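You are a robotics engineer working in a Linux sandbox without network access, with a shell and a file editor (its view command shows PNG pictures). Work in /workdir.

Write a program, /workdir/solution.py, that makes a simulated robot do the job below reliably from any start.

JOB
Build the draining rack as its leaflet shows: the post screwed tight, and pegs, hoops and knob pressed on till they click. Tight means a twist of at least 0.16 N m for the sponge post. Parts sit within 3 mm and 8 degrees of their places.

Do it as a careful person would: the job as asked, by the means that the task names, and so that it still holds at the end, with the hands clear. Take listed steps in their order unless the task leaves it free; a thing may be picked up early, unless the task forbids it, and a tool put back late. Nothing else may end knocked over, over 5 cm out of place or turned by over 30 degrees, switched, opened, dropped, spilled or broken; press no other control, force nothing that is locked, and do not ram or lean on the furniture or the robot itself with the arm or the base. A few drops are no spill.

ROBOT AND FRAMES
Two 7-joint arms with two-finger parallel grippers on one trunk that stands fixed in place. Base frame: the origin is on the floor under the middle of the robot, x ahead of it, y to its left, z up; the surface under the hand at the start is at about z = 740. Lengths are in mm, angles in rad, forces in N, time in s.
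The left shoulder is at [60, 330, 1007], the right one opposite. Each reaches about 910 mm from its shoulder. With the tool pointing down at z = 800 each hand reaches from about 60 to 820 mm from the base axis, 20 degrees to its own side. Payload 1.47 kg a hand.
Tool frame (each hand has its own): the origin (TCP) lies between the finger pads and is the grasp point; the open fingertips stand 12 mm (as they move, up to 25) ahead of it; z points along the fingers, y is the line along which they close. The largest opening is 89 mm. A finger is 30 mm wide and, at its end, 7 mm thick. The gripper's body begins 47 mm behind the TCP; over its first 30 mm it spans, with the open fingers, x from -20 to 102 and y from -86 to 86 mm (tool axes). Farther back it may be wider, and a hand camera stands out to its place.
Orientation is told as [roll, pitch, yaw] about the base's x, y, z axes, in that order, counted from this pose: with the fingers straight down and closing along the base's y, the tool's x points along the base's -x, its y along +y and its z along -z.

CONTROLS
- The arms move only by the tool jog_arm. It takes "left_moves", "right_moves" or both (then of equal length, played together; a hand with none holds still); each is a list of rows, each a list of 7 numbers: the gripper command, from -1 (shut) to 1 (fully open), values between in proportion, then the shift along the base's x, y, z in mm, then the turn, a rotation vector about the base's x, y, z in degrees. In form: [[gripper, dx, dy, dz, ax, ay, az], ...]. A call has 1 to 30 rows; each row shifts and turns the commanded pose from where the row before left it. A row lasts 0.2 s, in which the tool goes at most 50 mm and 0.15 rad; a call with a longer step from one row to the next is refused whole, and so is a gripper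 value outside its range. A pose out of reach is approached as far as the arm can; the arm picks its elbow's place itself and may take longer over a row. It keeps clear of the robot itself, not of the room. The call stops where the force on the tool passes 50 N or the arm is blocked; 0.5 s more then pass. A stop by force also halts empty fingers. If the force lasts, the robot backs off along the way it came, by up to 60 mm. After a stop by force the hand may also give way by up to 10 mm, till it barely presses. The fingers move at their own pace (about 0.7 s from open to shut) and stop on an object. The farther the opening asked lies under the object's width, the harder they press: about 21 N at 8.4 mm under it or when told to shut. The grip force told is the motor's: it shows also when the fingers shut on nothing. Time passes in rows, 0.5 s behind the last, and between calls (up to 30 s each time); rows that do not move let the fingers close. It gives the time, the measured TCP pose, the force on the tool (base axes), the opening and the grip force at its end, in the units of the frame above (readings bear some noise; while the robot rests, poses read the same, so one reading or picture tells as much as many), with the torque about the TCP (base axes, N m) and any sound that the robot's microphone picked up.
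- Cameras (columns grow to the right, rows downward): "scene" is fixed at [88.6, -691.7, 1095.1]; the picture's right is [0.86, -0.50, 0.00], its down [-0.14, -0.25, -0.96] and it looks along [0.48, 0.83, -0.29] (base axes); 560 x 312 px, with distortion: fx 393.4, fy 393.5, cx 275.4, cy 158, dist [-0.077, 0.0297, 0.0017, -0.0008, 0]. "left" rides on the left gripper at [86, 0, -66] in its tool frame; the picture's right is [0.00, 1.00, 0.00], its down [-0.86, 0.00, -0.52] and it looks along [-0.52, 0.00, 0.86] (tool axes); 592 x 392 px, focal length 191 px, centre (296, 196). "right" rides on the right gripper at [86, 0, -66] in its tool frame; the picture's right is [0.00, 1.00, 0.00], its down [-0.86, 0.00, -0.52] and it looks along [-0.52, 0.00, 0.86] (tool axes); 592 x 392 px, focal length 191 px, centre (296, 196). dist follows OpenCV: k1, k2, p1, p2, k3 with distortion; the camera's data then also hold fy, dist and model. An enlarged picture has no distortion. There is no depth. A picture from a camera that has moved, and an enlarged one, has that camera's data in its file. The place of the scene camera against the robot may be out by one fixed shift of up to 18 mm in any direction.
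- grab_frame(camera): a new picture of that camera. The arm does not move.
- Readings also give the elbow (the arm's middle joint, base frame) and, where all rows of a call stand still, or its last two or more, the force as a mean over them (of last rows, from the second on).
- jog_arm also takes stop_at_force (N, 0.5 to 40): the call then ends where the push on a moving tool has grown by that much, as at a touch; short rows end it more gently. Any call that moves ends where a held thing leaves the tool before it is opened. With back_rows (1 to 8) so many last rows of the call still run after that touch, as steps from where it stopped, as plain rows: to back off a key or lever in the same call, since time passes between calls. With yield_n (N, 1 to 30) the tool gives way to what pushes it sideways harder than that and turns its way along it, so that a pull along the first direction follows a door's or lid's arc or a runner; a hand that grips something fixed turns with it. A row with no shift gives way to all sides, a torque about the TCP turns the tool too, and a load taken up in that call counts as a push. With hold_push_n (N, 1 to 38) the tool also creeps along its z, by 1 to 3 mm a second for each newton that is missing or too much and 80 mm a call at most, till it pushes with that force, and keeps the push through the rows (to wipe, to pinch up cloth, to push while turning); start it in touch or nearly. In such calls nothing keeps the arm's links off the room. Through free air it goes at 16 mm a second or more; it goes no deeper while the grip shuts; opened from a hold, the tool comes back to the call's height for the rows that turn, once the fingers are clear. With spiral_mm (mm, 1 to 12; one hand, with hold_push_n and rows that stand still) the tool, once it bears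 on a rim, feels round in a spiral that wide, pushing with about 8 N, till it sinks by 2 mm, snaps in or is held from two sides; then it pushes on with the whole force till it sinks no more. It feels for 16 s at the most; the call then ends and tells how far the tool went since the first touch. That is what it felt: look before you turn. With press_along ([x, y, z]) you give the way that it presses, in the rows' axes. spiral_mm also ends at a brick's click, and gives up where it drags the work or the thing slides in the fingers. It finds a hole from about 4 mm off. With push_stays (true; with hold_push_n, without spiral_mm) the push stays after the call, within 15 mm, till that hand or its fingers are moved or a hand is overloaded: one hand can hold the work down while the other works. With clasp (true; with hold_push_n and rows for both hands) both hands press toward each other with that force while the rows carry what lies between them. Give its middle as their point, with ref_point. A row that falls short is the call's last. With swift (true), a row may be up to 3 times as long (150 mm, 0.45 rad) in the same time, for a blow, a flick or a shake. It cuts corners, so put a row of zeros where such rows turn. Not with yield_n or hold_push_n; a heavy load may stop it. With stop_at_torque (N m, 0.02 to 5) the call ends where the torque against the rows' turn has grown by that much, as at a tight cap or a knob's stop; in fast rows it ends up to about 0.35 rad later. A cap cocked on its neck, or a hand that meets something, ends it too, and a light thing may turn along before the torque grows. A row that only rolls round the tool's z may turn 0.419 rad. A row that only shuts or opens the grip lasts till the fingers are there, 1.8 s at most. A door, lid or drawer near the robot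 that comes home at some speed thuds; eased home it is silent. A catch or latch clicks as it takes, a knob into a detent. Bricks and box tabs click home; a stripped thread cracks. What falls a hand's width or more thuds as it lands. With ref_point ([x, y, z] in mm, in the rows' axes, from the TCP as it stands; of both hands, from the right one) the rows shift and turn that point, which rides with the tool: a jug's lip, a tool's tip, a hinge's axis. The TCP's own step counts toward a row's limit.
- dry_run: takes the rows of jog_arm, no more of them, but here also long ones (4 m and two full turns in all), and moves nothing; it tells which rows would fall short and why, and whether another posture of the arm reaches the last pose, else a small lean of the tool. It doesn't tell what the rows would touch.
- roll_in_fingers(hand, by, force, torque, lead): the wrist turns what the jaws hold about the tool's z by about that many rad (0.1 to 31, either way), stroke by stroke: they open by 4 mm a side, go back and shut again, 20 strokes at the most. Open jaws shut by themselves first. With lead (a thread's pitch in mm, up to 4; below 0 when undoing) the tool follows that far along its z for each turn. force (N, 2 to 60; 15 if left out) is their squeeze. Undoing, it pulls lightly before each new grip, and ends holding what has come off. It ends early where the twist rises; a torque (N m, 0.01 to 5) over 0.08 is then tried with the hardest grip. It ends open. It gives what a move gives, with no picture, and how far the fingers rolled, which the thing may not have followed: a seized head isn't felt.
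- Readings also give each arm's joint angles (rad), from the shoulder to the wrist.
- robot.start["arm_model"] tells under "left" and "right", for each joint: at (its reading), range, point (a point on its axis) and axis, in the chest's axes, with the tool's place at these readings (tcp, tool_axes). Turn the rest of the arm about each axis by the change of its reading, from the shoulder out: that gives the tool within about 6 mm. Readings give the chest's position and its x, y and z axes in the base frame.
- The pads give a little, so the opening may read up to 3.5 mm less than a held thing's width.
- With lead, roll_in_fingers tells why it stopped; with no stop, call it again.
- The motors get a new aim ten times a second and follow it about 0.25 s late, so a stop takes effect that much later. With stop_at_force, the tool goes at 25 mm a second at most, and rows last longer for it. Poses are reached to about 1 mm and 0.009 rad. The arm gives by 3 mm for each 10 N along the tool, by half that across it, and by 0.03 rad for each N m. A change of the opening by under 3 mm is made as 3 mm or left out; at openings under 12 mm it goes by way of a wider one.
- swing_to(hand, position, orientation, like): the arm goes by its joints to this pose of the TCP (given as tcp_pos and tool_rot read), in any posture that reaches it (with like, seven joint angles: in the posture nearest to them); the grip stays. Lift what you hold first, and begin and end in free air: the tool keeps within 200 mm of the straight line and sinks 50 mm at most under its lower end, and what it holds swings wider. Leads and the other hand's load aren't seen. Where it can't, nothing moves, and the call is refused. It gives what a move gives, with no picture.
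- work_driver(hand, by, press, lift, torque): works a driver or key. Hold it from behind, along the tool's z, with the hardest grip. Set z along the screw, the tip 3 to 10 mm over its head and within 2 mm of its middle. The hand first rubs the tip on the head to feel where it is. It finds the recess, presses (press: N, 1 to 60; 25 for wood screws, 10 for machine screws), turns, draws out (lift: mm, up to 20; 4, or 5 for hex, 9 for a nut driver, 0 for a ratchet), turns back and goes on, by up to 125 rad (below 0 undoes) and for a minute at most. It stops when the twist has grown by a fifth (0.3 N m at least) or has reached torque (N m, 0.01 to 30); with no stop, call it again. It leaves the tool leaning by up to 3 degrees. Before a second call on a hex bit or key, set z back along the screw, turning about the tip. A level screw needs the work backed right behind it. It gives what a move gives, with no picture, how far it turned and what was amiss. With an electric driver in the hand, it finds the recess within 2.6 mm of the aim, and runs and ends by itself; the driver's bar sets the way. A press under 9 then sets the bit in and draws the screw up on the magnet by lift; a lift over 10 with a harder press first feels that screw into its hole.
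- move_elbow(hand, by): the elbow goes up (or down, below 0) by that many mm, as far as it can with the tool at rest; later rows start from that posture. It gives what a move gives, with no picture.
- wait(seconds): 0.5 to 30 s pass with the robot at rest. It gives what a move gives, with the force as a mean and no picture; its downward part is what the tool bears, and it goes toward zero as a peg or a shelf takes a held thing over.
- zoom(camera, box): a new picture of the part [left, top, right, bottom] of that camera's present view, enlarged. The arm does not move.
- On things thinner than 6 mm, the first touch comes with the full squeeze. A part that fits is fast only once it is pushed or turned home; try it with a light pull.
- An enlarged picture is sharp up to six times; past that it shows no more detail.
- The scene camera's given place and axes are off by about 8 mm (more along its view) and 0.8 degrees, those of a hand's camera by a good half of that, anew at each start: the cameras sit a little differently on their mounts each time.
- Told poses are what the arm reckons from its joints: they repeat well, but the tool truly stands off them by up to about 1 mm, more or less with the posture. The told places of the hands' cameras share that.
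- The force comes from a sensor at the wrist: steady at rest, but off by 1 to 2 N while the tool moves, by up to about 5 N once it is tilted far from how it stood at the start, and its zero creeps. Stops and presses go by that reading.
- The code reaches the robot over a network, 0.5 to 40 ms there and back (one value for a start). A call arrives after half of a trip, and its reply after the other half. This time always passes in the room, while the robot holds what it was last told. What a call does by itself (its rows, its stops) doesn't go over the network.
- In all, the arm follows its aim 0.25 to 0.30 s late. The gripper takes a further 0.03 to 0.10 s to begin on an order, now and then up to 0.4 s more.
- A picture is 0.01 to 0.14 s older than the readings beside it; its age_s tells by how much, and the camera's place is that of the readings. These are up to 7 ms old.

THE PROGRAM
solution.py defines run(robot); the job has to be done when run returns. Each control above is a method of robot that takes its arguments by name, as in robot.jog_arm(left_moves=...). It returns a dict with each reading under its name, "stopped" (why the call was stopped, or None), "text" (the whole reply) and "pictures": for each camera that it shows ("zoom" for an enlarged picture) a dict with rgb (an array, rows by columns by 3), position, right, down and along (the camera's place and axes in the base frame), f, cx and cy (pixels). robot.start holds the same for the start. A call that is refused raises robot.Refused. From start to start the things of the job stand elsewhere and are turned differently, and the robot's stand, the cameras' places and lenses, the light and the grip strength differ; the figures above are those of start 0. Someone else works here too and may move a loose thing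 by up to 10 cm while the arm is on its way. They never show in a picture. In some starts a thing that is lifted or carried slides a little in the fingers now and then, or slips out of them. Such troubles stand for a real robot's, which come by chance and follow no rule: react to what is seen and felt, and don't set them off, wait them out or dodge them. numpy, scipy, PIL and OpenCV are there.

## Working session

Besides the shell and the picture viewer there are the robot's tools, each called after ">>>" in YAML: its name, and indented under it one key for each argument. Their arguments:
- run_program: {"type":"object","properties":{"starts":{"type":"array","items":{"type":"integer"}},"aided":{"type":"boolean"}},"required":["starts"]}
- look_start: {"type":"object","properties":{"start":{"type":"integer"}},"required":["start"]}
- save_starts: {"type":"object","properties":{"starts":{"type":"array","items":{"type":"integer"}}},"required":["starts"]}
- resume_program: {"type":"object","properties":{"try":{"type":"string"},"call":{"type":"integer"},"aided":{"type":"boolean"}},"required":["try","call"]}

Start 0 reads:
t: 0.0
left_tcp_pos: [420.9, 328.6, 1007.7]
left_tool_rot: [0.0, 0.0, 0.0]
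left_contact_force: [0.0, 0.0, 0.0]
left_ft_torque: [0.0, 0.0, 0.0]
left_grip_width: 88.9
left_finger_force: 0.1
left_joint angles: [1.316, -0.86, -0.962, 2.257, -0.674, 1.494, -2.515]
left_elbow: [50.9, 537.0, 1220.9]
right_tcp_pos: [499.6, -21.2, 1076.0]
right_tool_rot: [0.0, -0.002, 0.002]
right_contact_force: [0.0, 0.0, 0.0]
right_ft_torque: [0.0, 0.0, 0.0]
right_grip_width: 88.9
right_finger_force: 0.0
right_joint angles: [0.26, 0.225, 0.414, 1.47, -0.091, 1.464, -2.47]
right_elbow: [163.0, -280.9, 1282.0]
chest position: [0.0, 0.2, 1006.9]
chest axes: [[1.0, 0.0, 0.0], [0.0, 1.0, 0.0], [0.0, 0.0, 1.0]]
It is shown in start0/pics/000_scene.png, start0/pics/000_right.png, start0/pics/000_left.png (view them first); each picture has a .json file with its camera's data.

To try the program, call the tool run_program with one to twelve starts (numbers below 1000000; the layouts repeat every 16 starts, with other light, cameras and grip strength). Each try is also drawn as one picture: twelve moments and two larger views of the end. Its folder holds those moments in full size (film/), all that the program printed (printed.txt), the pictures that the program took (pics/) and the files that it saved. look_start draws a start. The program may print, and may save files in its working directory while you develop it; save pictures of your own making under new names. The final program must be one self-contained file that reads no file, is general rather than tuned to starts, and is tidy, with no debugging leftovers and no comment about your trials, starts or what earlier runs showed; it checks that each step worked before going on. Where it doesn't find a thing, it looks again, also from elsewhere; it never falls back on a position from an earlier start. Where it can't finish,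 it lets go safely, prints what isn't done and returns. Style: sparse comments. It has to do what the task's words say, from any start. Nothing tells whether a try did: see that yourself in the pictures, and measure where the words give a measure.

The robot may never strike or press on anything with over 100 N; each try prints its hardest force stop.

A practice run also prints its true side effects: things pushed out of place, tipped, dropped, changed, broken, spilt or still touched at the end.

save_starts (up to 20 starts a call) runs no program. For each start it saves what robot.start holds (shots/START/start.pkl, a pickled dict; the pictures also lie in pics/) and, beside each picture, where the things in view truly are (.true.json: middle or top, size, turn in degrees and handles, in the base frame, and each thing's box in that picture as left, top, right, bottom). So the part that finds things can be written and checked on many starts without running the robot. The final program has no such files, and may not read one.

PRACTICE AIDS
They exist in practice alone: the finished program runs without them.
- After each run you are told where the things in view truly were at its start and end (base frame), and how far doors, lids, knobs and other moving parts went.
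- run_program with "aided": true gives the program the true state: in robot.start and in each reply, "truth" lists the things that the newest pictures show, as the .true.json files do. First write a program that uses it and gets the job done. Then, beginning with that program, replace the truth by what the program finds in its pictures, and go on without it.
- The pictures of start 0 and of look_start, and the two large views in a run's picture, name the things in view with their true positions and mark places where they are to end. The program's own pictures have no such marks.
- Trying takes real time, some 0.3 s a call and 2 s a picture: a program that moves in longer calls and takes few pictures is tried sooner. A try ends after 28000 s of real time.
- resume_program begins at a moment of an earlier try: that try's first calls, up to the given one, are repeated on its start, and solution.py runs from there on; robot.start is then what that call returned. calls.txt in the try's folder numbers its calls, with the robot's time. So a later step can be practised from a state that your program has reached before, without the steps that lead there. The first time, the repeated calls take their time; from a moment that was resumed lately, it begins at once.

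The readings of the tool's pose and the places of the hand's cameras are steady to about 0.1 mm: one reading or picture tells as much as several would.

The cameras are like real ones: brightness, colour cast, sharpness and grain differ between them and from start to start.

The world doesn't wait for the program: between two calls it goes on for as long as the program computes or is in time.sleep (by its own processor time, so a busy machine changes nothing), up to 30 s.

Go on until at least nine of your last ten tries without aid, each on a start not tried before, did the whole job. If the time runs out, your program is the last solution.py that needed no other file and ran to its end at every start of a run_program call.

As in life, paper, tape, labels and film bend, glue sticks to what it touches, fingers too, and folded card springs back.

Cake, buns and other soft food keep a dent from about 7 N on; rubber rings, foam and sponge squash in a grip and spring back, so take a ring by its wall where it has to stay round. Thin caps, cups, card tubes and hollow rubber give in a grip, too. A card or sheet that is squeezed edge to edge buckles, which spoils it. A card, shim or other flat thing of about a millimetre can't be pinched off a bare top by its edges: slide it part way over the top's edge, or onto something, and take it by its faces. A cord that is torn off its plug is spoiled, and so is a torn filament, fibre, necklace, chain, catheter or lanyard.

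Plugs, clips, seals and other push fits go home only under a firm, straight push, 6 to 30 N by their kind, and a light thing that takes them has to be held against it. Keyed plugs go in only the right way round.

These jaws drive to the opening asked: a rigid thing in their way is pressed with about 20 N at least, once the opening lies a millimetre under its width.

```bash
cd /workdir; ls -laR . | head -50; cat start0/pics/*.json; nproc; free -g; python3 -V; pip list 2>/dev/null
```

```text
.:
total 16
drwxr-xr-x  4 agent agent 4096 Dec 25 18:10 .
drwxr-xr-x 22 root  root  4096 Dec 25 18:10 ..
drwxr-xr-x  2 agent agent 4096 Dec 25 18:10 pics
drwxr-xr-x  3 agent agent 4096 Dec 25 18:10 start0

./pics:
total 8
drwxr-xr-x 2 agent agent 4096 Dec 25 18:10 .
drwxr-xr-x 4 agent agent 4096 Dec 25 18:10 ..

./start0:
total 12
drwxr-xr-x 3 agent agent 4096 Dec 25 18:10 .
drwxr-xr-x 4 agent agent 4096 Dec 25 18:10 ..
drwxr-xr-x 2 agent agent 4096 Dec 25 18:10 pics

./start0/pics:
total 972
drwxr-xr-x 2 agent agent   4096 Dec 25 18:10 .
drwxr-xr-x 3 agent agent   4096 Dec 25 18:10 ..
-rw-r--r-- 1 agent agent    190 Jan  1  1970 000_left.json
-rw-r--r-- 1 agent agent 336126 Jan  1  1970 000_left.png
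-rw-r--r-- 1 agent agent    193 Jan  1  1970 000_right.json
-rw-r--r-- 1 agent agent 374270 Jan  1  1970 000_right.png
-rw-r--r-- 1 agent agent    274 Jan  1  1970 000_scene.json
-rw-r--r-- 1 agent agent 258033 Jan  1  1970 000_scene.png
{"position": [333.5, 328.6, 1073.7], "right": [-0.0005, 1.0, -0.0002], "down": [0.856, 0.0004, 0.517], "along": [0.517, 0.0001, -0.856], "f": 191.3, "cx": 296.0, "cy": 196.0, "age_s": 0.047}{"position": [413.7, -20.1, 1142.0], "right": [-0.0011, 1.0, 0.0002], "down": [0.8547, 0.0008, 0.5192], "along": [0.5192, 0.0007, -0.8547], "f": 191.3, "cx": 296.0, "cy": 196.0, "age_s": 0.027}{"position": [88.6, -691.7, 1095.1], "right": [0.8647, -0.5023, 0.0], "down": [-0.1445, -0.2487, -0.9577], "along": [0.4811, 0.8281, -0.2876], "f": 393.4, "cx": 275.4, "cy": 158.0, "fy": 393.5, "dist": [-0.077, 0.0297, 0.0017, -0.0008, 0], "model": "radial", "age_s": 0.085}2
               total        used        free      shared  buff/cache   available
Mem:               3           0           3           0           0           3
Swap:              0           0           0
Python 3.13.15
```

View /workdir/start0/pics/000_scene.png

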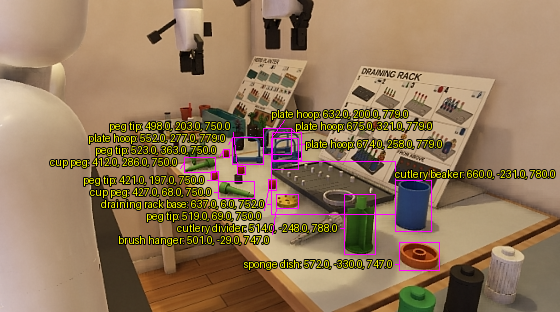

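View /workdir/start0/pics/000_right.png

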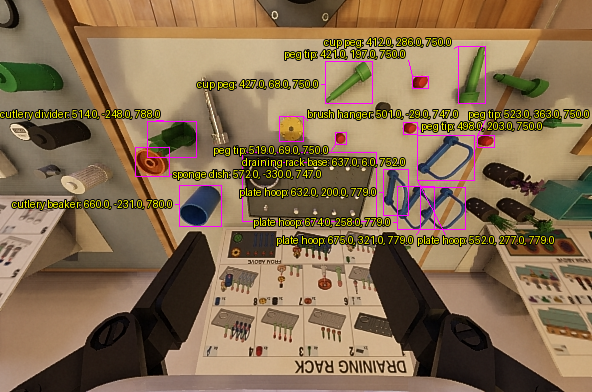

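View /workdir/start0/pics/000_left.png

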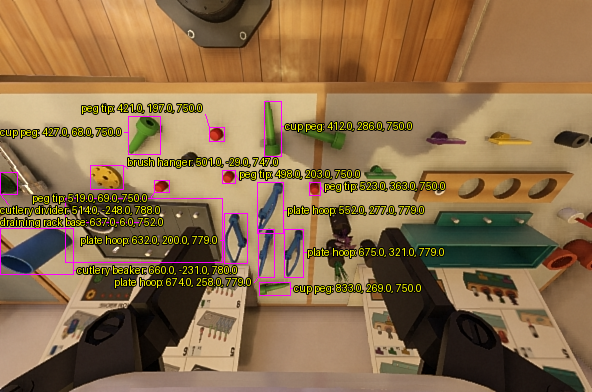

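>>> save_starts:
  starts: [0,1,2,3,4,5,6,7,8,9,10,11,12,13,14,15]

```text
shots/0: start.pkl, pics/000_scene.true.json, pics/000_right.true.json, pics/000_left.true.json
shots/1: start.pkl, pics/000_scene.true.json, pics/000_right.true.json, pics/000_left.true.json
shots/2: start.pkl, pics/000_scene.true.json, pics/000_right.true.json, pics/000_left.true.json
shots/3: start.pkl, pics/000_scene.true.json, pics/000_right.true.json, pics/000_left.true.json
shots/4: start.pkl, pics/000_scene.true.json, pics/000_right.true.json, pics/000_left.true.json
shots/5: start.pkl, pics/000_scene.true.json, pics/000_right.true.json, pics/000_left.true.json
shots/6: start.pkl, pics/000_scene.true.json, pics/000_right.true.json, pics/000_left.true.json
shots/7: start.pkl, pics/000_scene.true.json, pics/000_right.true.json, pics/000_left.true.json
shots/8: start.pkl, pics/000_scene.true.json, pics/000_right.true.json, pics/000_left.true.json
shots/9: start.pkl, pics/000_scene.true.json, pics/000_right.true.json, pics/000_left.true.json
shots/10: start.pkl, pics/000_scene.true.json, pics/000_right.true.json, pics/000_left.true.json
shots/11: start.pkl, pics/000_scene.true.json, pics/000_right.true.json, pics/000_left.true.json
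shots/12: start.pkl, pics/000_scene.true.json, pics/000_right.true.json, pics/000_left.true.json
shots/13: start.pkl, pics/000_scene.true.json, pics/000_right.true.json, pics/000_left.true.json
shots/14: start.pkl, pics/000_scene.true.json, pics/000_right.true.json, pics/000_left.true.json
shots/15: start.pkl, pics/000_scene.true.json, pics/000_right.true.json, pics/000_left.true.json
```

```bash
cd /workdir; cat > solution.py <<'EOF'
import numpy as np, pickle
def run(robot):
    print(robot.start.keys())
    print(robot.start['text'])
    print(robot.start['arm_model'])
    print([x for x in dir(robot) if not x.startswith('_')])
    for box in ([330,55,510,215],[345,60,430,130],[410,65,500,135],[335,110,420,170],[400,110,490,170],[380,150,470,215],[260,150,400,220],[280,190,360,260],[330,170,450,280],[170,120,310,210]):
        r=robot.zoom(camera='scene',box=box)
    print(r['text'])
    for box in ([200,225,420,380],[205,300,310,375],[305,300,410,375],[210,255,310,320],[300,255,400,320],[215,225,315,275],[300,225,400,275],[235,140,385,230],[180,80,260,160],[120,110,230,230],[370,130,480,235],[270,50,430,150]):
        r=robot.zoom(camera='right',box=box)
    print(r['text'])
    print(r.keys())
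    print({k:(v if k!='rgb' else v.shape) for k,v in r['pictures']['zoom'].items()})
EOF
```

```text
(no output)
```

>>> run_program:
  starts: [0]
  aided: true

```text
start 0: the program ran to its end; ended at 1 s after 22 calls; force stops 0; side effects: none; picture: runs/002_start0/film.png
truly, at the start (base frame, mm): draining rack base middle [637.0, 6.0, 752.0], turned -92.0 degrees; peg tip middle [421.0, 197.0, 750.0], turned 54.0 degrees; peg tip middle [519.0, 69.0, 750.0], turned -105.0 degrees; peg tip middle [498.0, 203.0, 750.0], turned -26.0 degrees; peg tip middle [523.0, 363.0, 750.0], turned -176.0 degrees; cutlery beaker middle [660.0, -231.0, 780.0], turned -94.0 degrees; cutlery divider middle [514.0, -248.0, 788.0], turned -19.0 degrees; sponge dish middle [572.0, -330.0, 747.0], turned 80.0 degrees; brush hanger middle [501.0, -29.0, 747.0], turned -171.0 degrees; plate hoop middle [552.0, 277.0, 779.0], turned -119.0 degrees; plate hoop middle [675.0, 321.0, 779.0], turned -112.0 degrees; plate hoop middle [674.0, 258.0, 779.0], turned -106.0 degrees; plate hoop middle [632.0, 200.0, 779.0], turned -84.0 degrees; cup peg middle [833.0, 269.0, 750.0], turned 43.0 degrees; cup peg middle [427.0, 68.0, 750.0], turned -108.0 degrees; cup peg middle [412.0, 286.0, 750.0], turned -177.0 degrees
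truly, at the end (base frame, mm): draining rack base middle [637.0, 6.0, 752.0], turned -92.0 degrees; peg tip middle [421.0, 197.0, 750.0], turned 54.0 degrees; peg tip middle [519.0, 69.0, 750.0], turned -105.0 degrees; peg tip middle [498.0, 203.0, 750.0], turned -26.0 degrees; peg tip middle [523.0, 363.0, 750.0], turned -176.0 degrees; cutlery beaker middle [660.0, -231.0, 780.0], turned -94.0 degrees; cutlery divider middle [514.0, -248.0, 788.0], turned -19.0 degrees; sponge dish middle [572.0, -330.0, 747.0], turned 80.0 degrees; brush hanger middle [501.0, -29.0, 747.0], turned -171.0 degrees; plate hoop middle [552.0, 277.0, 779.0], turned -119.0 degrees; plate hoop middle [675.0, 321.0, 779.0], turned -112.0 degrees; plate hoop middle [674.0, 258.0, 779.0], turned -106.0 degrees; plate hoop middle [632.0, 200.0, 779.0], turned -84.0 degrees; cup peg middle [833.0, 269.0, 750.0], turned 43.0 degrees; cup peg middle [427.0, 68.0, 750.0], turned -108.0 degrees; cup peg middle [412.0, 286.0, 750.0], turned -177.0 degrees
[1.316, -0.86, -0.962, 2.257, -0.674, 1.494, -2.515]
left_elbow: [50.9, 537.0, 1220.9]
right_tcp_pos: [499.6, -21.2, 1076.0]
right_tool_rot: [0.0, -0.002, 0.002]
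right_contact_force: [0.0, 0.0, 0.0]
right_ft_torque: [0.0, 0.0, 0.0]
right_grip_width: 88.9
right_finger_force: 0.0
right_joint angles: [0.26, 0.225, 0.414, 1.47, -0.091, 1.464, -2.47]
right_elbow: [163.0, -280.9, 1282.0]
chest position: [0.0, 0.2, 1006.9]
chest axes: [[1.0, 0.0, 0.0], [0.0, 1.0, 0.0], [0.0, 0.0, 1.0]]
{'left': {'at': [1.3165, -0.86062, -0.96185, 2.25689, -0.67335, 1.49383, -2.51484], 'range': [[-3.05433, 3.05433], [-2.02458, 2.05949], [-3.05433, 3.05433], [-0.05236, 3.15905], [-3.05433, 3.05433], [-1.65806, 3.10669], [-3.05433, 3.05433]], 'point': [[60.0, 330.0, 0.0], [60.0, 330.0, 0.0], [4.1, 545.0, 191.0], [50.7, 536.9, 213.8], [359.5, 373.1, 247.7], [359.5, 373.1, 247.7], [421.0, 328.6, 150.6]], 'axis': [[0.0, 0.0, -1.0], [0.9678, 0.2516, 0.0], [0.1907, -0.7338, -0.652], [0.419, 0.6615, -0.6219], [-0.8077, 0.5845, 0.0775], [0.5862, 0.8102, -0.0003], [0.0007, -0.0001, 1.0]], 'slides': [False, False, False, False, False, False, False], 'tcp': [420.9, 328.6, 0.8], 'tool_axes': [[-1.0, -0.0004, 0.0007], [-0.0004, 1.0, 0.0001], [-0.0007, 0.0001, -1.0]]}, 'right': {'at': [0.26023, 0.22497, 0.41294, 1.46939, -0.09058, 1.46433, -2.46912], 'range': [[-3.05433, 3.05433], [-2.02458, 2.05949], [-3.05433, 3.05433], [-0.05236, 3.15905], [-3.05433, 3.05433], [-1.65806, 3.10669], [-3.05433, 3.05433]], 'point': [[60.0, -330.0, 0.0], [60.0, -330.0, 0.0], [123.2, -313.2, 285.6], [163.0, -280.8, 274.9], [440.0, -68.7, 315.8], [440.0, -68.7, 315.8], [499.5, -21.3, 218.9]], 'axis': [[0.0, 0.0, 1.0], [-0.2573, 0.9663, 0.0], [0.2156, 0.0574, 0.9748], [-0.6138, 0.7844, 0.0895], [0.7774, 0.6202, -0.1047], [-0.6237, 0.7817, -0.0004], [0.0016, 0.0007, -1.0]], 'slides': [False, False, False, False, False, False, False], 'tcp': [499.8, -21.2, 69.1], 'tool_axes': [[-1.0, -0.001,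 -0.0016], [-0.001, 1.0, 0.0007], [0.0016, 0.0007, -1.0]]}}
['Refused', 'start']
3.44 times; it has an f, cx and cy of its own
3.70 times; it has an f, cx and cy of its own
dict_keys(['stopped', 'text', '3.70 times; it has an f, cx and cy of its own', 'truth', 'pictures'])
{'position': array([ 413.7,  -20.1, 1142. ]), 'right': array([-1.1e-03,  1.0e+00,  1.0e-04]), 'down': array([0.8547, 0.0009, 0.5191]), 'along': array([ 5.191e-01,  6.000e-04, -8.547e-01]), 'f': 707.8, 'cx': 96.2, 'cy': 551.2, 'age_s': 0.026, 'rgb': (392, 592, 3)}
```

```bash
cd /workdir; ls -R runs shots/0; cat shots/0/pics/000_right.true.json; cat runs/*/calls.txt
```

```text
runs:
002_start0

runs/002_start0:
calls.txt
film
film.png
pics
printed.txt
solution.py

runs/002_start0/film:
00_0s.png
01_0s.png
02_0s.png
03_0s.png
04_0s.png
05_0s.png
06_1s.png
07_1s.png
08_1s.png
09_1s.png
10_1s.png
11_1s.png

runs/002_start0/pics:
000_left.json
000_left.png
000_right.json
000_right.png
000_scene.json
000_scene.png
001_zoom.json
001_zoom.png
002_zoom.json
002_zoom.png
003_zoom.json
003_zoom.png
004_zoom.json
004_zoom.png
005_zoom.json
005_zoom.png
006_zoom.json
006_zoom.png
007_zoom.json
007_zoom.png
008_zoom.json
008_zoom.png
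009_zoom.json
009_zoom.png
010_zoom.json
010_zoom.png
011_zoom.json
011_zoom.png
012_zoom.json
012_zoom.png
013_zoom.json
013_zoom.png
014_zoom.json
014_zoom.png
015_zoom.json
015_zoom.png
016_zoom.json
016_zoom.png
017_zoom.json
017_zoom.png
018_zoom.json
018_zoom.png
019_zoom.json
019_zoom.png
020_zoom.json
020_zoom.png
021_zoom.json
021_zoom.png
022_zoom.json
022_zoom.png

shots/0:
pics
start.pkl

shots/0/pics:
000_left.json
000_left.png
000_left.true.json
000_right.json
000_right.png
000_right.true.json
000_scene.json
000_scene.png
000_scene.true.json
{"time_s": 0.0, "things": [{"name": "draining rack base", "centre": [637.0, 6.0, 752.0], "size": [280.0, 164.0, 24.0], "yaw": -92.0, "tilt": 0, "foot_top_z": [740.0, 764.0], "box": [242, 152, 376, 221]}, {"name": "peg tip", "centre": [421.0, 197.0, 750.0], "size": [19.0, 19.0, 21.0], "yaw": 54.0, "tilt": 0, "foot_top_z": [740.0, 761.0], "box": [412, 76, 428, 88]}, {"name": "peg tip", "centre": [519.0, 69.0, 750.0], "size": [19.0, 19.0, 21.0], "yaw": -105.0, "tilt": 0, "foot_top_z": [740.0, 761.0], "box": [335, 132, 346, 144]}, {"name": "peg tip", "centre": [498.0, 203.0, 750.0], "size": [19.0, 19.0, 21.0], "yaw": -26.0, "tilt": 0, "foot_top_z": [740.0, 761.0], "box": [403, 122, 417, 134]}, {"name": "peg tip", "centre": [523.0, 363.0, 750.0], "size": [19.0, 19.0, 21.0], "yaw": -176.0, "tilt": 0, "foot_top_z": [740.0, 761.0], "box": [477, 135, 494, 147]}, {"name": "cutlery beaker", "centre": [660.0, -231.0, 780.0], "size": [58.0, 58.0, 80.0], "yaw": -94.0, "tilt": 0, "foot_top_z": [740.0, 820.0], "box": [179, 185, 221, 226]}, {"name": "cutlery divider", "centre": [514.0, -248.0, 788.0], "size": [50.0, 50.0, 96.0], "yaw": -19.0, "tilt": 0, "foot_top_z": [740.0, 836.0], "box": [147, 121, 196, 157]}, {"name": "sponge dish",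 "centre": [572.0, -330.0, 747.0], "size": [60.0, 60.0, 15.0], "yaw": 80.0, "tilt": 0, "foot_top_z": [740.0, 755.0], "box": [135, 147, 169, 176]}, {"name": "brush hanger", "centre": [501.0, -29.0, 747.0], "size": [47.0, 47.0, 14.0], "yaw": -171.0, "tilt": 0, "foot_top_z": [740.0, 754.0], "box": [279, 116, 303, 141]}, {"name": "plate hoop", "centre": [552.0, 277.0, 779.0], "size": [19.0, 89.0, 78.0], "yaw": -119.0, "tilt": 0, "foot_top_z": [740.0, 818.0], "box": [417, 135, 474, 180]}, {"name": "plate hoop", "centre": [675.0, 321.0, 779.0], "size": [19.0, 89.0, 78.0], "yaw": -112.0, "tilt": 0, "foot_top_z": [740.0, 818.0], "box": [420, 187, 465, 229]}, {"name": "plate hoop", "centre": [674.0, 258.0, 779.0], "size": [19.0, 89.0, 78.0], "yaw": -106.0, "tilt": 0, "foot_top_z": [740.0, 818.0], "box": [397, 186, 434, 229]}, {"name": "plate hoop", "centre": [632.0, 200.0, 779.0], "size": [19.0, 89.0, 78.0], "yaw": -84.0, "tilt": 0, "foot_top_z": [740.0, 818.0], "box": [383, 169, 408, 215]}, {"name": "cup peg", "centre": [833.0, 269.0, 750.0], "size": [27.0, 27.0, 82.0], "yaw": 43.0, "tilt": 97, "foot_top_z": [729.0, 771.0]}, {"name": "cup peg", "centre": [427.0, 68.0, 750.0], "size": [27.0, 27.0, 82.0], "yaw": -108.0, "tilt": 97, "foot_top_z": [729.0, 771.0], "box": [325, 61, 372, 103]}, {"name": "cup peg", "centre": [412.0, 286.0, 750.0], "size": [27.0, 27.0, 82.0], "yaw": -177.0, "tilt": 98, "foot_top_z": [731.0, 769.0], "box": [458, 46, 485, 103]}]}1 0.0 s zoom
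2 0.1 s zoom
3 0.1 s zoom
4 0.1 s zoom
5 0.1 s zoom
6 0.1 s zoom
7 0.2 s zoom
8 0.2 s zoom
9 0.2 s zoom
10 0.2 s zoom
11 0.2 s zoom
12 0.3 s zoom
13 0.3 s zoom
14 0.3 s zoom
15 0.3 s zoom
16 0.4 s zoom
17 0.4 s zoom
18 0.4 s zoom
19 0.5 s zoom
20 0.5 s zoom
21 0.5 s zoom
22 0.5 s zoom
```

View /workdir/runs/002_start0/pics/011_zoom.png

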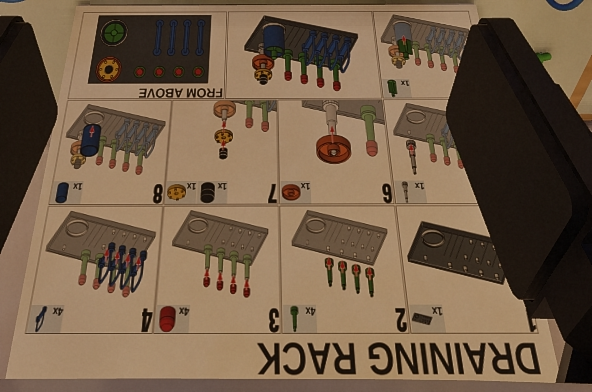

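View /workdir/runs/002_start0/film.png

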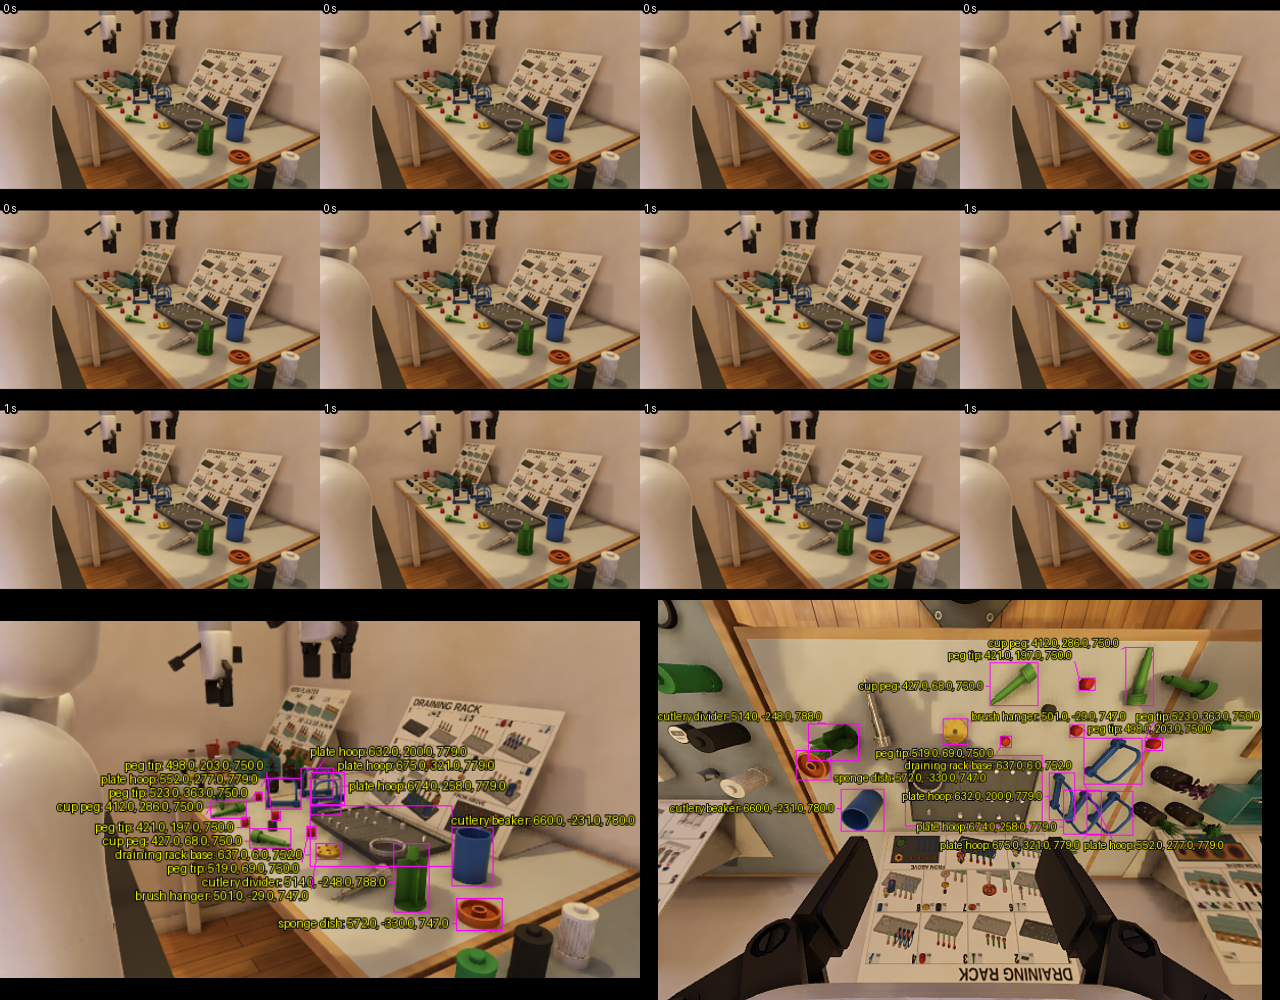

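View /workdir/runs/002_start0/pics/001_zoom.png

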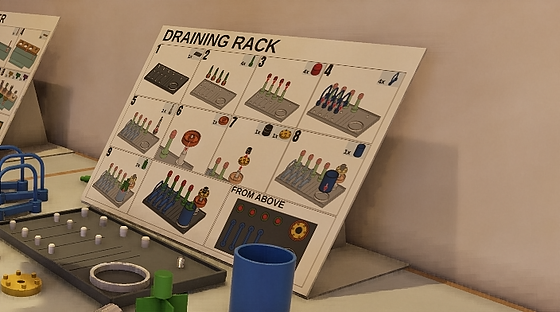

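```bash
cd /workdir; cat > /tmp/m.py <<'EOF'
import cv2, numpy as np, json, pickle
for k in range(4):
    rows=[]
    for s in range(4*k,4*k+4):
        ims=[cv2.imread(f'shots/{s}/pics/000_{c}.png') for c in ('scene','right','left')]
        ims[0]=cv2.copyMakeBorder(ims[0],0,392-ims[0].shape[0],0,0,cv2.BORDER_CONSTANT)
        rows.append(np.hstack(ims))
    cv2.imwrite(f'/tmp/all{k}.png',np.vstack(rows))
for s in range(16):
    d={}
    for c in ('scene','right','left'):
        for t in json.load(open(f'shots/{s}/pics/000_{c}.true.json'))['things']:
            d[(t['name'],tuple(t['centre']))]=t
    st=pickle.load(open(f'shots/{s}/start.pkl','rb'))
    print('==',s,st['left_tcp_pos'],st['right_tcp_pos'],st['chest position'])
    for k,t in sorted(d.items()):
        print('  ',t['name'],t['centre'],t['size'],t['yaw'],t['tilt'])
EOF
python3 /tmp/m.py
```

```text
== 0 [420.9, 328.6, 1007.7] [499.6, -21.2, 1076.0] [0.0, 0.2, 1006.9]
   brush hanger [501.0, -29.0, 747.0] [47.0, 47.0, 14.0] -171.0 0
   cup peg [412.0, 286.0, 750.0] [27.0, 27.0, 82.0] -177.0 98
   cup peg [427.0, 68.0, 750.0] [27.0, 27.0, 82.0] -108.0 97
   cup peg [833.0, 269.0, 750.0] [27.0, 27.0, 82.0] 43.0 97
   cutlery beaker [660.0, -231.0, 780.0] [58.0, 58.0, 80.0] -94.0 0
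   cutlery divider [514.0, -248.0, 788.0] [50.0, 50.0, 96.0] -19.0 0
   draining rack base [637.0, 6.0, 752.0] [280.0, 164.0, 24.0] -92.0 0
   peg tip [421.0, 197.0, 750.0] [19.0, 19.0, 21.0] 54.0 0
   peg tip [498.0, 203.0, 750.0] [19.0, 19.0, 21.0] -26.0 0
   peg tip [519.0, 69.0, 750.0] [19.0, 19.0, 21.0] -105.0 0
   peg tip [523.0, 363.0, 750.0] [19.0, 19.0, 21.0] -176.0 0
   plate hoop [552.0, 277.0, 779.0] [19.0, 89.0, 78.0] -119.0 0
   plate hoop [632.0, 200.0, 779.0] [19.0, 89.0, 78.0] -84.0 0
   plate hoop [674.0, 258.0, 779.0] [19.0, 89.0, 78.0] -106.0 0
   plate hoop [675.0, 321.0, 779.0] [19.0, 89.0, 78.0] -112.0 0
   sponge dish [572.0, -330.0, 747.0] [60.0, 60.0, 15.0] 80.0 0
== 1 [465.7, 310.3, 1014.2] [457.8, -70.7, 1027.2] [-0.3, 0.0, 1007.1]
   brush hanger [440.0, 36.0, 747.0] [47.0, 47.0, 14.0] 83.0 0
   cup peg [381.0, 250.0, 750.0] [27.0, 27.0, 82.0] -141.0 97
   cup peg [463.0, 196.0, 750.0] [27.0, 27.0, 82.0] -139.0 97
   cup peg [768.0, 284.0, 750.0] [27.0, 27.0, 82.0] -68.0 97
   cutlery beaker [505.0, -222.0, 780.0] [58.0, 58.0, 80.0] 59.0 0
   cutlery divider [734.0, -273.0, 788.0] [50.0, 50.0, 96.0] 74.0 0
   draining rack base [637.0, -20.0, 752.0] [280.0, 164.0, 24.0] -91.0 0
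   peg tip [410.0, 347.0, 750.0] [19.0, 19.0, 21.0] 73.0 0
   peg tip [451.0, 313.0, 750.0] [19.0, 19.0, 21.0] -16.0 0
   peg tip [512.0, 212.0, 750.0] [19.0, 19.0, 21.0] -100.0 0
   peg tip [561.0, 153.0, 750.0] [19.0, 19.0, 21.0] -41.0 0
   plate hoop [587.0, 361.0, 779.0] [19.0, 89.0, 78.0] -104.0 0
   plate hoop [643.0, 232.0, 779.0] [19.0, 89.0, 78.0] -91.0 0
   plate hoop [662.0, 282.0, 779.0] [19.0, 89.0, 78.0] -84.0 0
   plate hoop [674.0, 162.0, 779.0] [19.0, 89.0, 78.0] -104.0 0
   sponge dish [406.0, -268.0, 747.0] [60.0, 60.0, 15.0] 86.0 0
== 2 [444.5, 127.8, 1042.9] [368.6, -132.6, 1082.4] [0.0, -0.2, 1007.0]
   brush hanger [473.0, -316.0, 747.0] [47.0, 47.0, 14.0] 72.0 0
   cup peg [449.0, 264.0, 750.0] [27.0, 27.0, 82.0] 178.0 97
   cup peg [526.0, 5.0, 750.0] [27.0, 27.0, 82.0] 176.0 97
   cup peg [534.0, -141.0, 750.0] [27.0, 27.0, 82.0] -100.0 97
   cutlery beaker [686.0, -332.0, 780.0] [58.0, 58.0, 80.0] -86.0 0
   cutlery divider [819.0, -404.0, 788.0] [50.0, 50.0, 96.0] 55.0 0
   draining rack base [687.0, -112.0, 752.0] [280.0, 164.0, 24.0] -87.0 0
   peg tip [484.0, 94.0, 750.0] [19.0, 19.0, 21.0] 40.0 0
   peg tip [548.0, 149.0, 750.0] [19.0, 19.0, 21.0] -41.0 0
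   peg tip [591.0, 191.0, 750.0] [19.0, 19.0, 21.0] 1.0 0
   peg tip [645.0, 131.0, 750.0] [19.0, 19.0, 21.0] 73.0 0
   plate hoop [647.0, 64.0, 779.0] [19.0, 89.0, 78.0] -84.0 0
   plate hoop [689.0, 191.0, 779.0] [19.0, 89.0, 78.0] -82.0 0
   plate hoop [735.0, 131.0, 779.0] [19.0, 89.0, 78.0] -80.0 0
   plate hoop [785.0, 256.0, 779.0] [19.0, 89.0, 78.0] -78.0 0
   sponge dish [560.0, -329.0, 747.0] [60.0, 60.0, 15.0] 162.0 0
== 3 [504.8, 85.7, 1086.5] [454.5, -283.1, 986.3] [-0.0, -0.3, 1006.9]
   brush hanger [476.0, -50.0, 747.0] [47.0, 47.0, 14.0] 45.0 0
   cup peg [368.0, -16.0, 750.0] [27.0, 27.0, 82.0] 99.0 98
   cup peg [426.0, 98.0, 750.0] [27.0, 27.0, 82.0] -76.0 97
   cup peg [582.0, 210.0, 750.0] [27.0, 27.0, 82.0] -87.0 97
   cutlery beaker [424.0, -238.0, 780.0] [58.0, 58.0, 80.0] -23.0 0
   cutlery divider [796.0, -395.0, 788.0] [50.0, 50.0, 96.0] -55.0 0
   draining rack base [639.0, -87.0, 752.0] [280.0, 164.0, 24.0] -89.0 0
   peg tip [466.0, -118.0, 750.0] [19.0, 19.0, 21.0] 68.0 0
   peg tip [501.0, -270.0, 750.0] [19.0, 19.0, 21.0] -9.0 0
   peg tip [501.0, 247.0, 750.0] [19.0, 19.0, 21.0] 106.0 0
   peg tip [531.0, 336.0, 750.0] [19.0, 19.0, 21.0] -18.0 0
   plate hoop [598.0, 136.0, 779.0] [19.0, 89.0, 78.0] -103.0 0
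   plate hoop [662.0, 83.0, 779.0] [19.0, 89.0, 78.0] -92.0 0
   plate hoop [691.0, 194.0, 779.0] [19.0, 89.0, 78.0] -86.0 0
   plate hoop [692.0, 247.0, 779.0] [19.0, 89.0, 78.0] -92.0 0
   sponge dish [391.0, -366.0, 747.0] [60.0, 60.0, 15.0] -144.0 0
== 4 [366.5, 282.0, 1086.1] [447.7, -117.4, 1046.9] [0.0, -0.0, 1007.0]
   brush hanger [500.0, -116.0, 747.0] [47.0, 47.0, 14.0] 91.0 0
   cup peg [453.0, 164.0, 750.0] [27.0, 27.0, 82.0] -98.0 97
   cup peg [548.0, 397.0, 750.0] [27.0, 27.0, 82.0] 140.0 97
   cup peg [565.0, 318.0, 750.0] [27.0, 27.0, 82.0] -19.0 97
   cutlery beaker [587.0, -174.0, 780.0] [58.0, 58.0, 80.0] -17.0 0
   cutlery divider [824.0, -227.0, 788.0] [50.0, 50.0, 96.0] 155.0 0
   draining rack base [663.0, 52.0, 752.0] [280.0, 164.0, 24.0] -91.0 0
   peg tip [476.0, 333.0, 750.0] [19.0, 19.0, 21.0] -84.0 0
   peg tip [490.0, 295.0, 750.0] [19.0, 19.0, 21.0] -85.0 0
   peg tip [537.0, 182.0, 750.0] [19.0, 19.0, 21.0] -70.0 0
   peg tip [540.0, 126.0, 750.0] [19.0, 19.0, 21.0] 163.0 0
   plate hoop [587.0, 229.0, 779.0] [19.0, 89.0, 78.0] -84.0 0
   plate hoop [703.0, 327.0, 779.0] [19.0, 89.0, 78.0] -91.0 0
   plate hoop [709.0, 262.0, 779.0] [19.0, 89.0, 78.0] -89.0 0
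   plate hoop [725.0, 369.0, 779.0] [19.0, 89.0, 78.0] -94.0 0
   sponge dish [477.0, 35.0, 747.0] [60.0, 60.0, 15.0] -127.0 0
== 5 [448.9, 113.1, 989.8] [403.9, -225.6, 1029.9] [-0.0, -0.1, 1007.1]
   brush hanger [369.0, -269.0, 747.0] [47.0, 47.0, 14.0] 82.0 0
   cup peg [389.0, 25.0, 750.0] [27.0, 27.0, 82.0] -117.0 97
   cup peg [408.0, 148.0, 750.0] [27.0, 27.0, 82.0] -166.0 97
   cup peg [412.0, -182.0, 750.0] [27.0, 27.0, 82.0] -174.0 97
   cutlery beaker [748.0, -450.0, 780.0] [58.0, 58.0, 80.0] -60.0 0
   cutlery divider [409.0, -407.0, 788.0] [50.0, 50.0, 96.0] 89.0 0
   draining rack base [577.0, -150.0, 752.0] [280.0, 164.0, 24.0] -90.0 0
   peg tip [484.0, 50.0, 750.0] [19.0, 19.0, 21.0] 179.0 0
   peg tip [488.0, -393.0, 750.0] [19.0, 19.0, 21.0] -6.0 0
   peg tip [564.0, 158.0, 750.0] [19.0, 19.0, 21.0] -16.0 0
   peg tip [786.0, 126.0, 750.0] [19.0, 19.0, 21.0] 107.0 0
   plate hoop [605.0, 203.0, 779.0] [19.0, 89.0, 78.0] -88.0 0
   plate hoop [621.0, 21.0, 779.0] [19.0, 89.0, 78.0] -92.0 0
   plate hoop [626.0, 87.0, 779.0] [19.0, 89.0, 78.0] -78.0 0
   plate hoop [646.0, 144.0, 779.0] [19.0, 89.0, 78.0] -75.0 0
   sponge dish [593.0, -383.0, 747.0] [60.0, 60.0, 15.0] 60.0 0
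== 6 [423.9, 254.4, 1086.9] [386.5, -63.1, 1082.7] [-0.1, 0.1, 1006.9]
   brush hanger [497.0, -30.0, 747.0] [47.0, 47.0, 14.0] 14.0 0
   cup peg [469.0, 60.0, 750.0] [27.0, 27.0, 82.0] 150.0 97
   cup peg [474.0, 167.0, 750.0] [27.0, 27.0, 82.0] -139.0 97
   cup peg [517.0, 347.0, 750.0] [27.0, 27.0, 82.0] 66.0 97
   cutlery beaker [636.0, -311.0, 780.0] [58.0, 58.0, 80.0] -178.0 0
   cutlery divider [418.0, -274.0, 788.0] [50.0, 50.0, 96.0] 167.0 0
   draining rack base [634.0, -36.0, 752.0] [280.0, 164.0, 24.0] -89.0 0
   peg tip [389.0, 162.0, 750.0] [19.0, 19.0, 21.0] -105.0 0
   peg tip [413.0, -70.0, 750.0] [19.0, 19.0, 21.0] 79.0 0
   peg tip [470.0, 245.0, 750.0] [19.0, 19.0, 21.0] -149.0 0
   peg tip [489.0, -112.0, 750.0] [19.0, 19.0, 21.0] -97.0 0
   plate hoop [625.0, 261.0, 779.0] [19.0, 89.0, 78.0] -120.0 0
   plate hoop [640.0, 143.0, 779.0] [19.0, 89.0, 78.0] -84.0 0
   plate hoop [666.0, 184.0, 779.0] [19.0, 89.0, 78.0] -86.0 0
   plate hoop [764.0, 252.0, 779.0] [19.0, 89.0, 78.0] -108.0 0
   sponge dish [767.0, -302.0, 747.0] [60.0, 60.0, 15.0] 26.0 0
== 7 [455.2, 183.4, 978.7] [434.6, -159.3, 1066.9] [-0.1, 0.1, 1007.0]
   brush hanger [497.0, 6.0, 747.0] [47.0, 47.0, 14.0] 7.0 0
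   cup peg [514.0, 313.0, 750.0] [27.0, 27.0, 82.0] -169.0 97
   cup peg [538.0, 85.0, 750.0] [27.0, 27.0, 82.0] 165.0 97
   cup peg [609.0, 168.0, 750.0] [27.0, 27.0, 82.0] -22.0 97
   cutlery beaker [709.0, -405.0, 780.0] [58.0, 58.0, 80.0] 32.0 0
   cutlery divider [805.0, -390.0, 788.0] [50.0, 50.0, 96.0] 133.0 0
   draining rack base [727.0, -100.0, 752.0] [280.0, 164.0, 24.0] -90.0 0
   peg tip [477.0, 59.0, 750.0] [19.0, 19.0, 21.0] -177.0 0
   peg tip [499.0, -238.0, 750.0] [19.0, 19.0, 21.0] 108.0 0
   peg tip [538.0, -144.0, 750.0] [19.0, 19.0, 21.0] 0.0 0
   peg tip [662.0, 88.0, 750.0] [19.0, 19.0, 21.0] 152.0 0
   plate hoop [716.0, 133.0, 779.0] [19.0, 89.0, 78.0] -90.0 0
   plate hoop [723.0, 244.0, 779.0] [19.0, 89.0, 78.0] -56.0 0
   plate hoop [758.0, 75.0, 779.0] [19.0, 89.0, 78.0] -97.0 0
   plate hoop [763.0, 182.0, 779.0] [19.0, 89.0, 78.0] -89.0 0
   sponge dish [581.0, -276.0, 747.0] [60.0, 60.0, 15.0] -56.0 0
== 8 [395.0, 242.3, 1049.6] [386.3, -65.7, 1075.2] [0.0, 0.0, 1007.0]
   brush hanger [494.0, -31.0, 747.0] [47.0, 47.0, 14.0] 104.0 0
   cup peg [480.0, 59.0, 750.0] [27.0, 27.0, 82.0] -126.0 97
   cup peg [483.0, 166.0, 750.0] [27.0, 27.0, 82.0] 150.0 97
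   cup peg [822.0, 209.0, 750.0] [27.0, 27.0, 82.0] 12.0 97
   cutlery beaker [586.0, -255.0, 780.0] [58.0, 58.0, 80.0] -112.0 0
   cutlery divider [834.0, -347.0, 788.0] [50.0, 50.0, 96.0] 78.0 0
   draining rack base [655.0, -48.0, 752.0] [280.0, 164.0, 24.0] 93.0 0
   peg tip [434.0, -275.0, 750.0] [19.0, 19.0, 21.0] 84.0 0
   peg tip [470.0, 244.0, 750.0] [19.0, 19.0, 21.0] -152.0 0
   peg tip [544.0, 214.0, 750.0] [19.0, 19.0, 21.0] -69.0 0
   peg tip [573.0, 340.0, 750.0] [19.0, 19.0, 21.0] 94.0 0
   plate hoop [594.0, 142.0, 779.0] [19.0, 89.0, 78.0] -84.0 0
   plate hoop [651.0, 269.0, 779.0] [19.0, 89.0, 78.0] -63.0 0
   plate hoop [706.0, 179.0, 779.0] [19.0, 89.0, 78.0] -99.0 0
   plate hoop [781.0, 290.0, 779.0] [19.0, 89.0, 78.0] -112.0 0
   sponge dish [487.0, -176.0, 747.0] [60.0, 60.0, 15.0] -86.0 0
== 9 [429.1, 173.7, 1072.8] [413.5, -207.9, 1051.4] [0.1, -0.0, 1007.0]
   brush hanger [357.0, -325.0, 747.0] [47.0, 47.0, 14.0] 75.0 0
   cup peg [343.0, 126.0, 750.0] [27.0, 27.0, 82.0] -135.0 97
   cup peg [364.0, 41.0, 750.0] [27.0, 27.0, 82.0] -150.0 97
   cup peg [385.0, 343.0, 750.0] [27.0, 27.0, 82.0] -178.0 97
   cutlery beaker [451.0, -304.0, 780.0] [58.0, 58.0, 80.0] 161.0 0
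   cutlery divider [386.0, -191.0, 788.0] [50.0, 50.0, 96.0] -165.0 0
   draining rack base [591.0, -95.0, 752.0] [280.0, 164.0, 24.0] -88.0 0
   peg tip [457.0, 27.0, 750.0] [19.0, 19.0, 21.0] -116.0 0
   peg tip [462.0, -177.0, 750.0] [19.0, 19.0, 21.0] -170.0 0
   peg tip [468.0, -25.0, 750.0] [19.0, 19.0, 21.0] 146.0 0
   peg tip [740.0, 175.0, 750.0] [19.0, 19.0, 21.0] 18.0 0
   plate hoop [500.0, 117.0, 779.0] [19.0, 89.0, 78.0] -95.0 0
   plate hoop [560.0, 260.0, 779.0] [19.0, 89.0, 78.0] -76.0 0
   plate hoop [610.0, 191.0, 779.0] [19.0, 89.0, 78.0] -67.0 0
   plate hoop [631.0, 114.0, 779.0] [19.0, 89.0, 78.0] -111.0 0
   sponge dish [508.0, -416.0, 747.0] [60.0, 60.0, 15.0] -30.0 0
== 10 [388.4, 251.0, 1087.6] [451.7, -101.8, 1006.2] [-0.1, -0.1, 1007.1]
   brush hanger [731.0, -145.0, 747.0] [47.0, 47.0, 14.0] -98.0 0
   cup peg [499.0, 244.0, 750.0] [27.0, 27.0, 82.0] -147.0 97
   cup peg [508.0, 128.0, 750.0] [27.0, 27.0, 82.0] -132.0 97
   cup peg [519.0, 422.0, 750.0] [27.0, 27.0, 82.0] -169.0 97
   cutlery beaker [718.0, -244.0, 780.0] [58.0, 58.0, 80.0] -140.0 0
   cutlery divider [814.0, -228.0, 788.0] [50.0, 50.0, 96.0] -78.0 0
   draining rack base [677.0, 50.0, 752.0] [280.0, 164.0, 24.0] -90.0 0
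   peg tip [485.0, 320.0, 750.0] [19.0, 19.0, 21.0] -54.0 0
   peg tip [495.0, 179.0, 750.0] [19.0, 19.0, 21.0] -105.0 0
   peg tip [509.0, -93.0, 750.0] [19.0, 19.0, 21.0] -46.0 0
   peg tip [614.0, 335.0, 750.0] [19.0, 19.0, 21.0] -92.0 0
   plate hoop [607.0, 228.0, 779.0] [19.0, 89.0, 78.0] -78.0 0
   plate hoop [662.0, 282.0, 779.0] [19.0, 89.0, 78.0] -95.0 0
   plate hoop [740.0, 388.0, 779.0] [19.0, 89.0, 78.0] -95.0 0
   plate hoop [790.0, 328.0, 779.0] [19.0, 89.0, 78.0] -101.0 0
   sponge dish [476.0, 18.0, 747.0] [60.0, 60.0, 15.0] 75.0 0
== 11 [394.8, 241.7, 1087.5] [456.0, -77.6, 985.2] [0.0, -0.1, 1007.0]
   brush hanger [475.0, -221.0, 747.0] [47.0, 47.0, 14.0] 22.0 0
   cup peg [511.0, 109.0, 750.0] [27.0, 27.0, 82.0] -145.0 97
   cup peg [513.0, -50.0, 750.0] [27.0, 27.0, 82.0] -76.0 97
   cup peg [547.0, 212.0, 750.0] [27.0, 27.0, 82.0] -172.0 98
   cutlery beaker [722.0, -204.0, 780.0] [58.0, 58.0, 80.0] -166.0 0
   cutlery divider [520.0, -303.0, 788.0] [50.0, 50.0, 96.0] 50.0 0
   draining rack base [677.0, 0.0, 752.0] [280.0, 164.0, 24.0] -90.0 0
   peg tip [451.0, -129.0, 750.0] [19.0, 19.0, 21.0] 162.0 0
   peg tip [452.0, 96.0, 750.0] [19.0, 19.0, 21.0] -174.0 0
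   peg tip [519.0, 374.0, 750.0] [19.0, 19.0, 21.0] 16.0 0
   peg tip [520.0, 304.0, 750.0] [19.0, 19.0, 21.0] 93.0 0
   plate hoop [625.0, 286.0, 779.0] [19.0, 89.0, 78.0] -85.0 0
   plate hoop [670.0, 226.0, 779.0] [19.0, 89.0, 78.0] -91.0 0
   plate hoop [709.0, 347.0, 779.0] [19.0, 89.0, 78.0] -98.0 0
   plate hoop [796.0, 246.0, 779.0] [19.0, 89.0, 78.0] -70.0 0
   sponge dish [592.0, -198.0, 747.0] [60.0, 60.0, 15.0] -75.0 0
== 12 [457.9, 658.9, 989.5] [459.8, -188.8, 1012.4] [-0.1, 0.1, 1006.8]
   brush hanger [480.0, -399.0, 747.0] [47.0, 47.0, 14.0] 99.0 0
   cup peg [474.0, 312.0, 750.0] [27.0, 27.0, 82.0] 53.0 97
   cup peg [506.0, 173.0, 750.0] [27.0, 27.0, 82.0] -134.0 98
   cup peg [815.0, 164.0, 750.0] [27.0, 27.0, 82.0] 179.0 98
   cutlery beaker [752.0, -360.0, 780.0] [58.0, 58.0, 80.0] 7.0 0
   cutlery divider [670.0, -352.0, 788.0] [50.0, 50.0, 96.0] 87.0 0
   draining rack base [602.0, -103.0, 752.0] [280.0, 164.0, 24.0] -85.0 0
   peg tip [397.0, 154.0, 750.0] [19.0, 19.0, 21.0] 133.0 0
   peg tip [471.0, -110.0, 750.0] [19.0, 19.0, 21.0] 104.0 0
   peg tip [502.0, 70.0, 750.0] [19.0, 19.0, 21.0] -6.0 0
   peg tip [763.0, 238.0, 750.0] [19.0, 19.0, 21.0] -160.0 0
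   plate hoop [578.0, 78.0, 779.0] [19.0, 89.0, 78.0] -98.0 0
   plate hoop [613.0, 180.0, 779.0] [19.0, 89.0, 78.0] -86.0 0
   plate hoop [625.0, 131.0, 779.0] [19.0, 89.0, 78.0] -76.0 0
   plate hoop [654.0, 225.0, 779.0] [19.0, 89.0, 78.0] -98.0 0
   sponge dish [592.0, -389.0, 747.0] [60.0, 60.0, 15.0] -88.0 0
== 13 [374.1, 115.9, 1083.9] [421.3, -192.1, 1027.6] [0.2, -0.1, 1006.9]
   brush hanger [456.0, -239.0, 747.0] [47.0, 47.0, 14.0] -129.0 0
   cup peg [515.0, -99.0, 750.0] [27.0, 27.0, 82.0] 131.0 97
   cup peg [524.0, 0.0, 750.0] [27.0, 27.0, 82.0] -133.0 97
   cup peg [564.0, 123.0, 750.0] [27.0, 27.0, 82.0] -126.0 97
   cutlery beaker [508.0, -324.0, 780.0] [58.0, 58.0, 80.0] 12.0 0
   cutlery divider [506.0, -430.0, 788.0] [50.0, 50.0, 96.0] -136.0 0
   draining rack base [677.0, -157.0, 752.0] [280.0, 164.0, 24.0] -91.0 0
   peg tip [436.0, 161.0, 750.0] [19.0, 19.0, 21.0] -89.0 0
   peg tip [439.0, 81.0, 750.0] [19.0, 19.0, 21.0] -113.0 0
   peg tip [504.0, 64.0, 750.0] [19.0, 19.0, 21.0] 25.0 0
   peg tip [549.0, 177.0, 750.0] [19.0, 19.0, 21.0] 159.0 0
   plate hoop [641.0, 179.0, 779.0] [19.0, 89.0, 78.0] -109.0 0
   plate hoop [701.0, 95.0, 779.0] [19.0, 89.0, 78.0] -99.0 0
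   plate hoop [710.0, 27.0, 779.0] [19.0, 89.0, 78.0] -99.0 0
   plate hoop [748.0, 190.0, 779.0] [19.0, 89.0, 78.0] -68.0 0
   sponge dish [665.0, -438.0, 747.0] [60.0, 60.0, 15.0] -140.0 0
== 14 [445.5, 127.5, 1047.6] [577.7, -322.9, 977.9] [0.0, -0.1, 1007.0]
   brush hanger [547.0, -333.0, 747.0] [47.0, 47.0, 14.0] -7.0 0
   cup peg [439.0, 252.0, 750.0] [27.0, 27.0, 82.0] -111.0 97
   cup peg [504.0, 124.0, 750.0] [27.0, 27.0, 82.0] -135.0 97
   cup peg [534.0, 309.0, 750.0] [27.0, 27.0, 82.0] 119.0 97
   cutlery beaker [672.0, -293.0, 780.0] [58.0, 58.0, 80.0] -80.0 0
   cutlery divider [760.0, -369.0, 788.0] [50.0, 50.0, 96.0] -47.0 0
   draining rack base [627.0, -50.0, 752.0] [280.0, 164.0, 24.0] -90.0 0
   peg tip [390.0, -18.0, 750.0] [19.0, 19.0, 21.0] 139.0 0
   peg tip [414.0, 342.0, 750.0] [19.0, 19.0, 21.0] -12.0 0
   peg tip [433.0, -40.0, 750.0] [19.0, 19.0, 21.0] 92.0 0
   peg tip [488.0, -38.0, 750.0] [19.0, 19.0, 21.0] -22.0 0
   plate hoop [534.0, 215.0, 779.0] [19.0, 89.0, 78.0] -114.0 0
   plate hoop [644.0, 300.0, 779.0] [19.0, 89.0, 78.0] -108.0 0
   plate hoop [650.0, 229.0, 779.0] [19.0, 89.0, 78.0] -98.0 0
   plate hoop [672.0, 176.0, 779.0] [19.0, 89.0, 78.0] -92.0 0
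   sponge dish [434.0, -121.0, 747.0] [60.0, 60.0, 15.0] 62.0 0
== 15 [434.4, 160.1, 1029.5] [444.6, -243.4, 979.5] [-0.1, 0.1, 1007.0]
   brush hanger [691.0, -338.0, 747.0] [47.0, 47.0, 14.0] 172.0 0
   cup peg [450.0, 339.0, 750.0] [27.0, 27.0, 82.0] 127.0 97
   cup peg [509.0, 250.0, 750.0] [27.0, 27.0, 82.0] 141.0 97
   cup peg [592.0, 220.0, 750.0] [27.0, 27.0, 82.0] -168.0 97
   cutlery beaker [725.0, -218.0, 780.0] [58.0, 58.0, 80.0] -53.0 0
   cutlery divider [522.0, -289.0, 788.0] [50.0, 50.0, 96.0] 172.0 0
   draining rack base [661.0, -2.0, 752.0] [280.0, 164.0, 24.0] -88.0 0
   peg tip [439.0, 144.0, 750.0] [19.0, 19.0, 21.0] 79.0 0
   peg tip [477.0, -33.0, 750.0] [19.0, 19.0, 21.0] 2.0 0
   peg tip [516.0, 328.0, 750.0] [19.0, 19.0, 21.0] -14.0 0
   peg tip [541.0, -181.0, 750.0] [19.0, 19.0, 21.0] -119.0 0
   plate hoop [687.0, 241.0, 779.0] [19.0, 89.0, 78.0] -102.0 0
   plate hoop [701.0, 183.0, 779.0] [19.0, 89.0, 78.0] -98.0 0
   plate hoop [778.0, 321.0, 779.0] [19.0, 89.0, 78.0] -86.0 0
   plate hoop [809.0, 276.0, 779.0] [19.0, 89.0, 78.0] -87.0 0
   sponge dish [609.0, -258.0, 747.0] [60.0, 60.0, 15.0] 162.0 0
```

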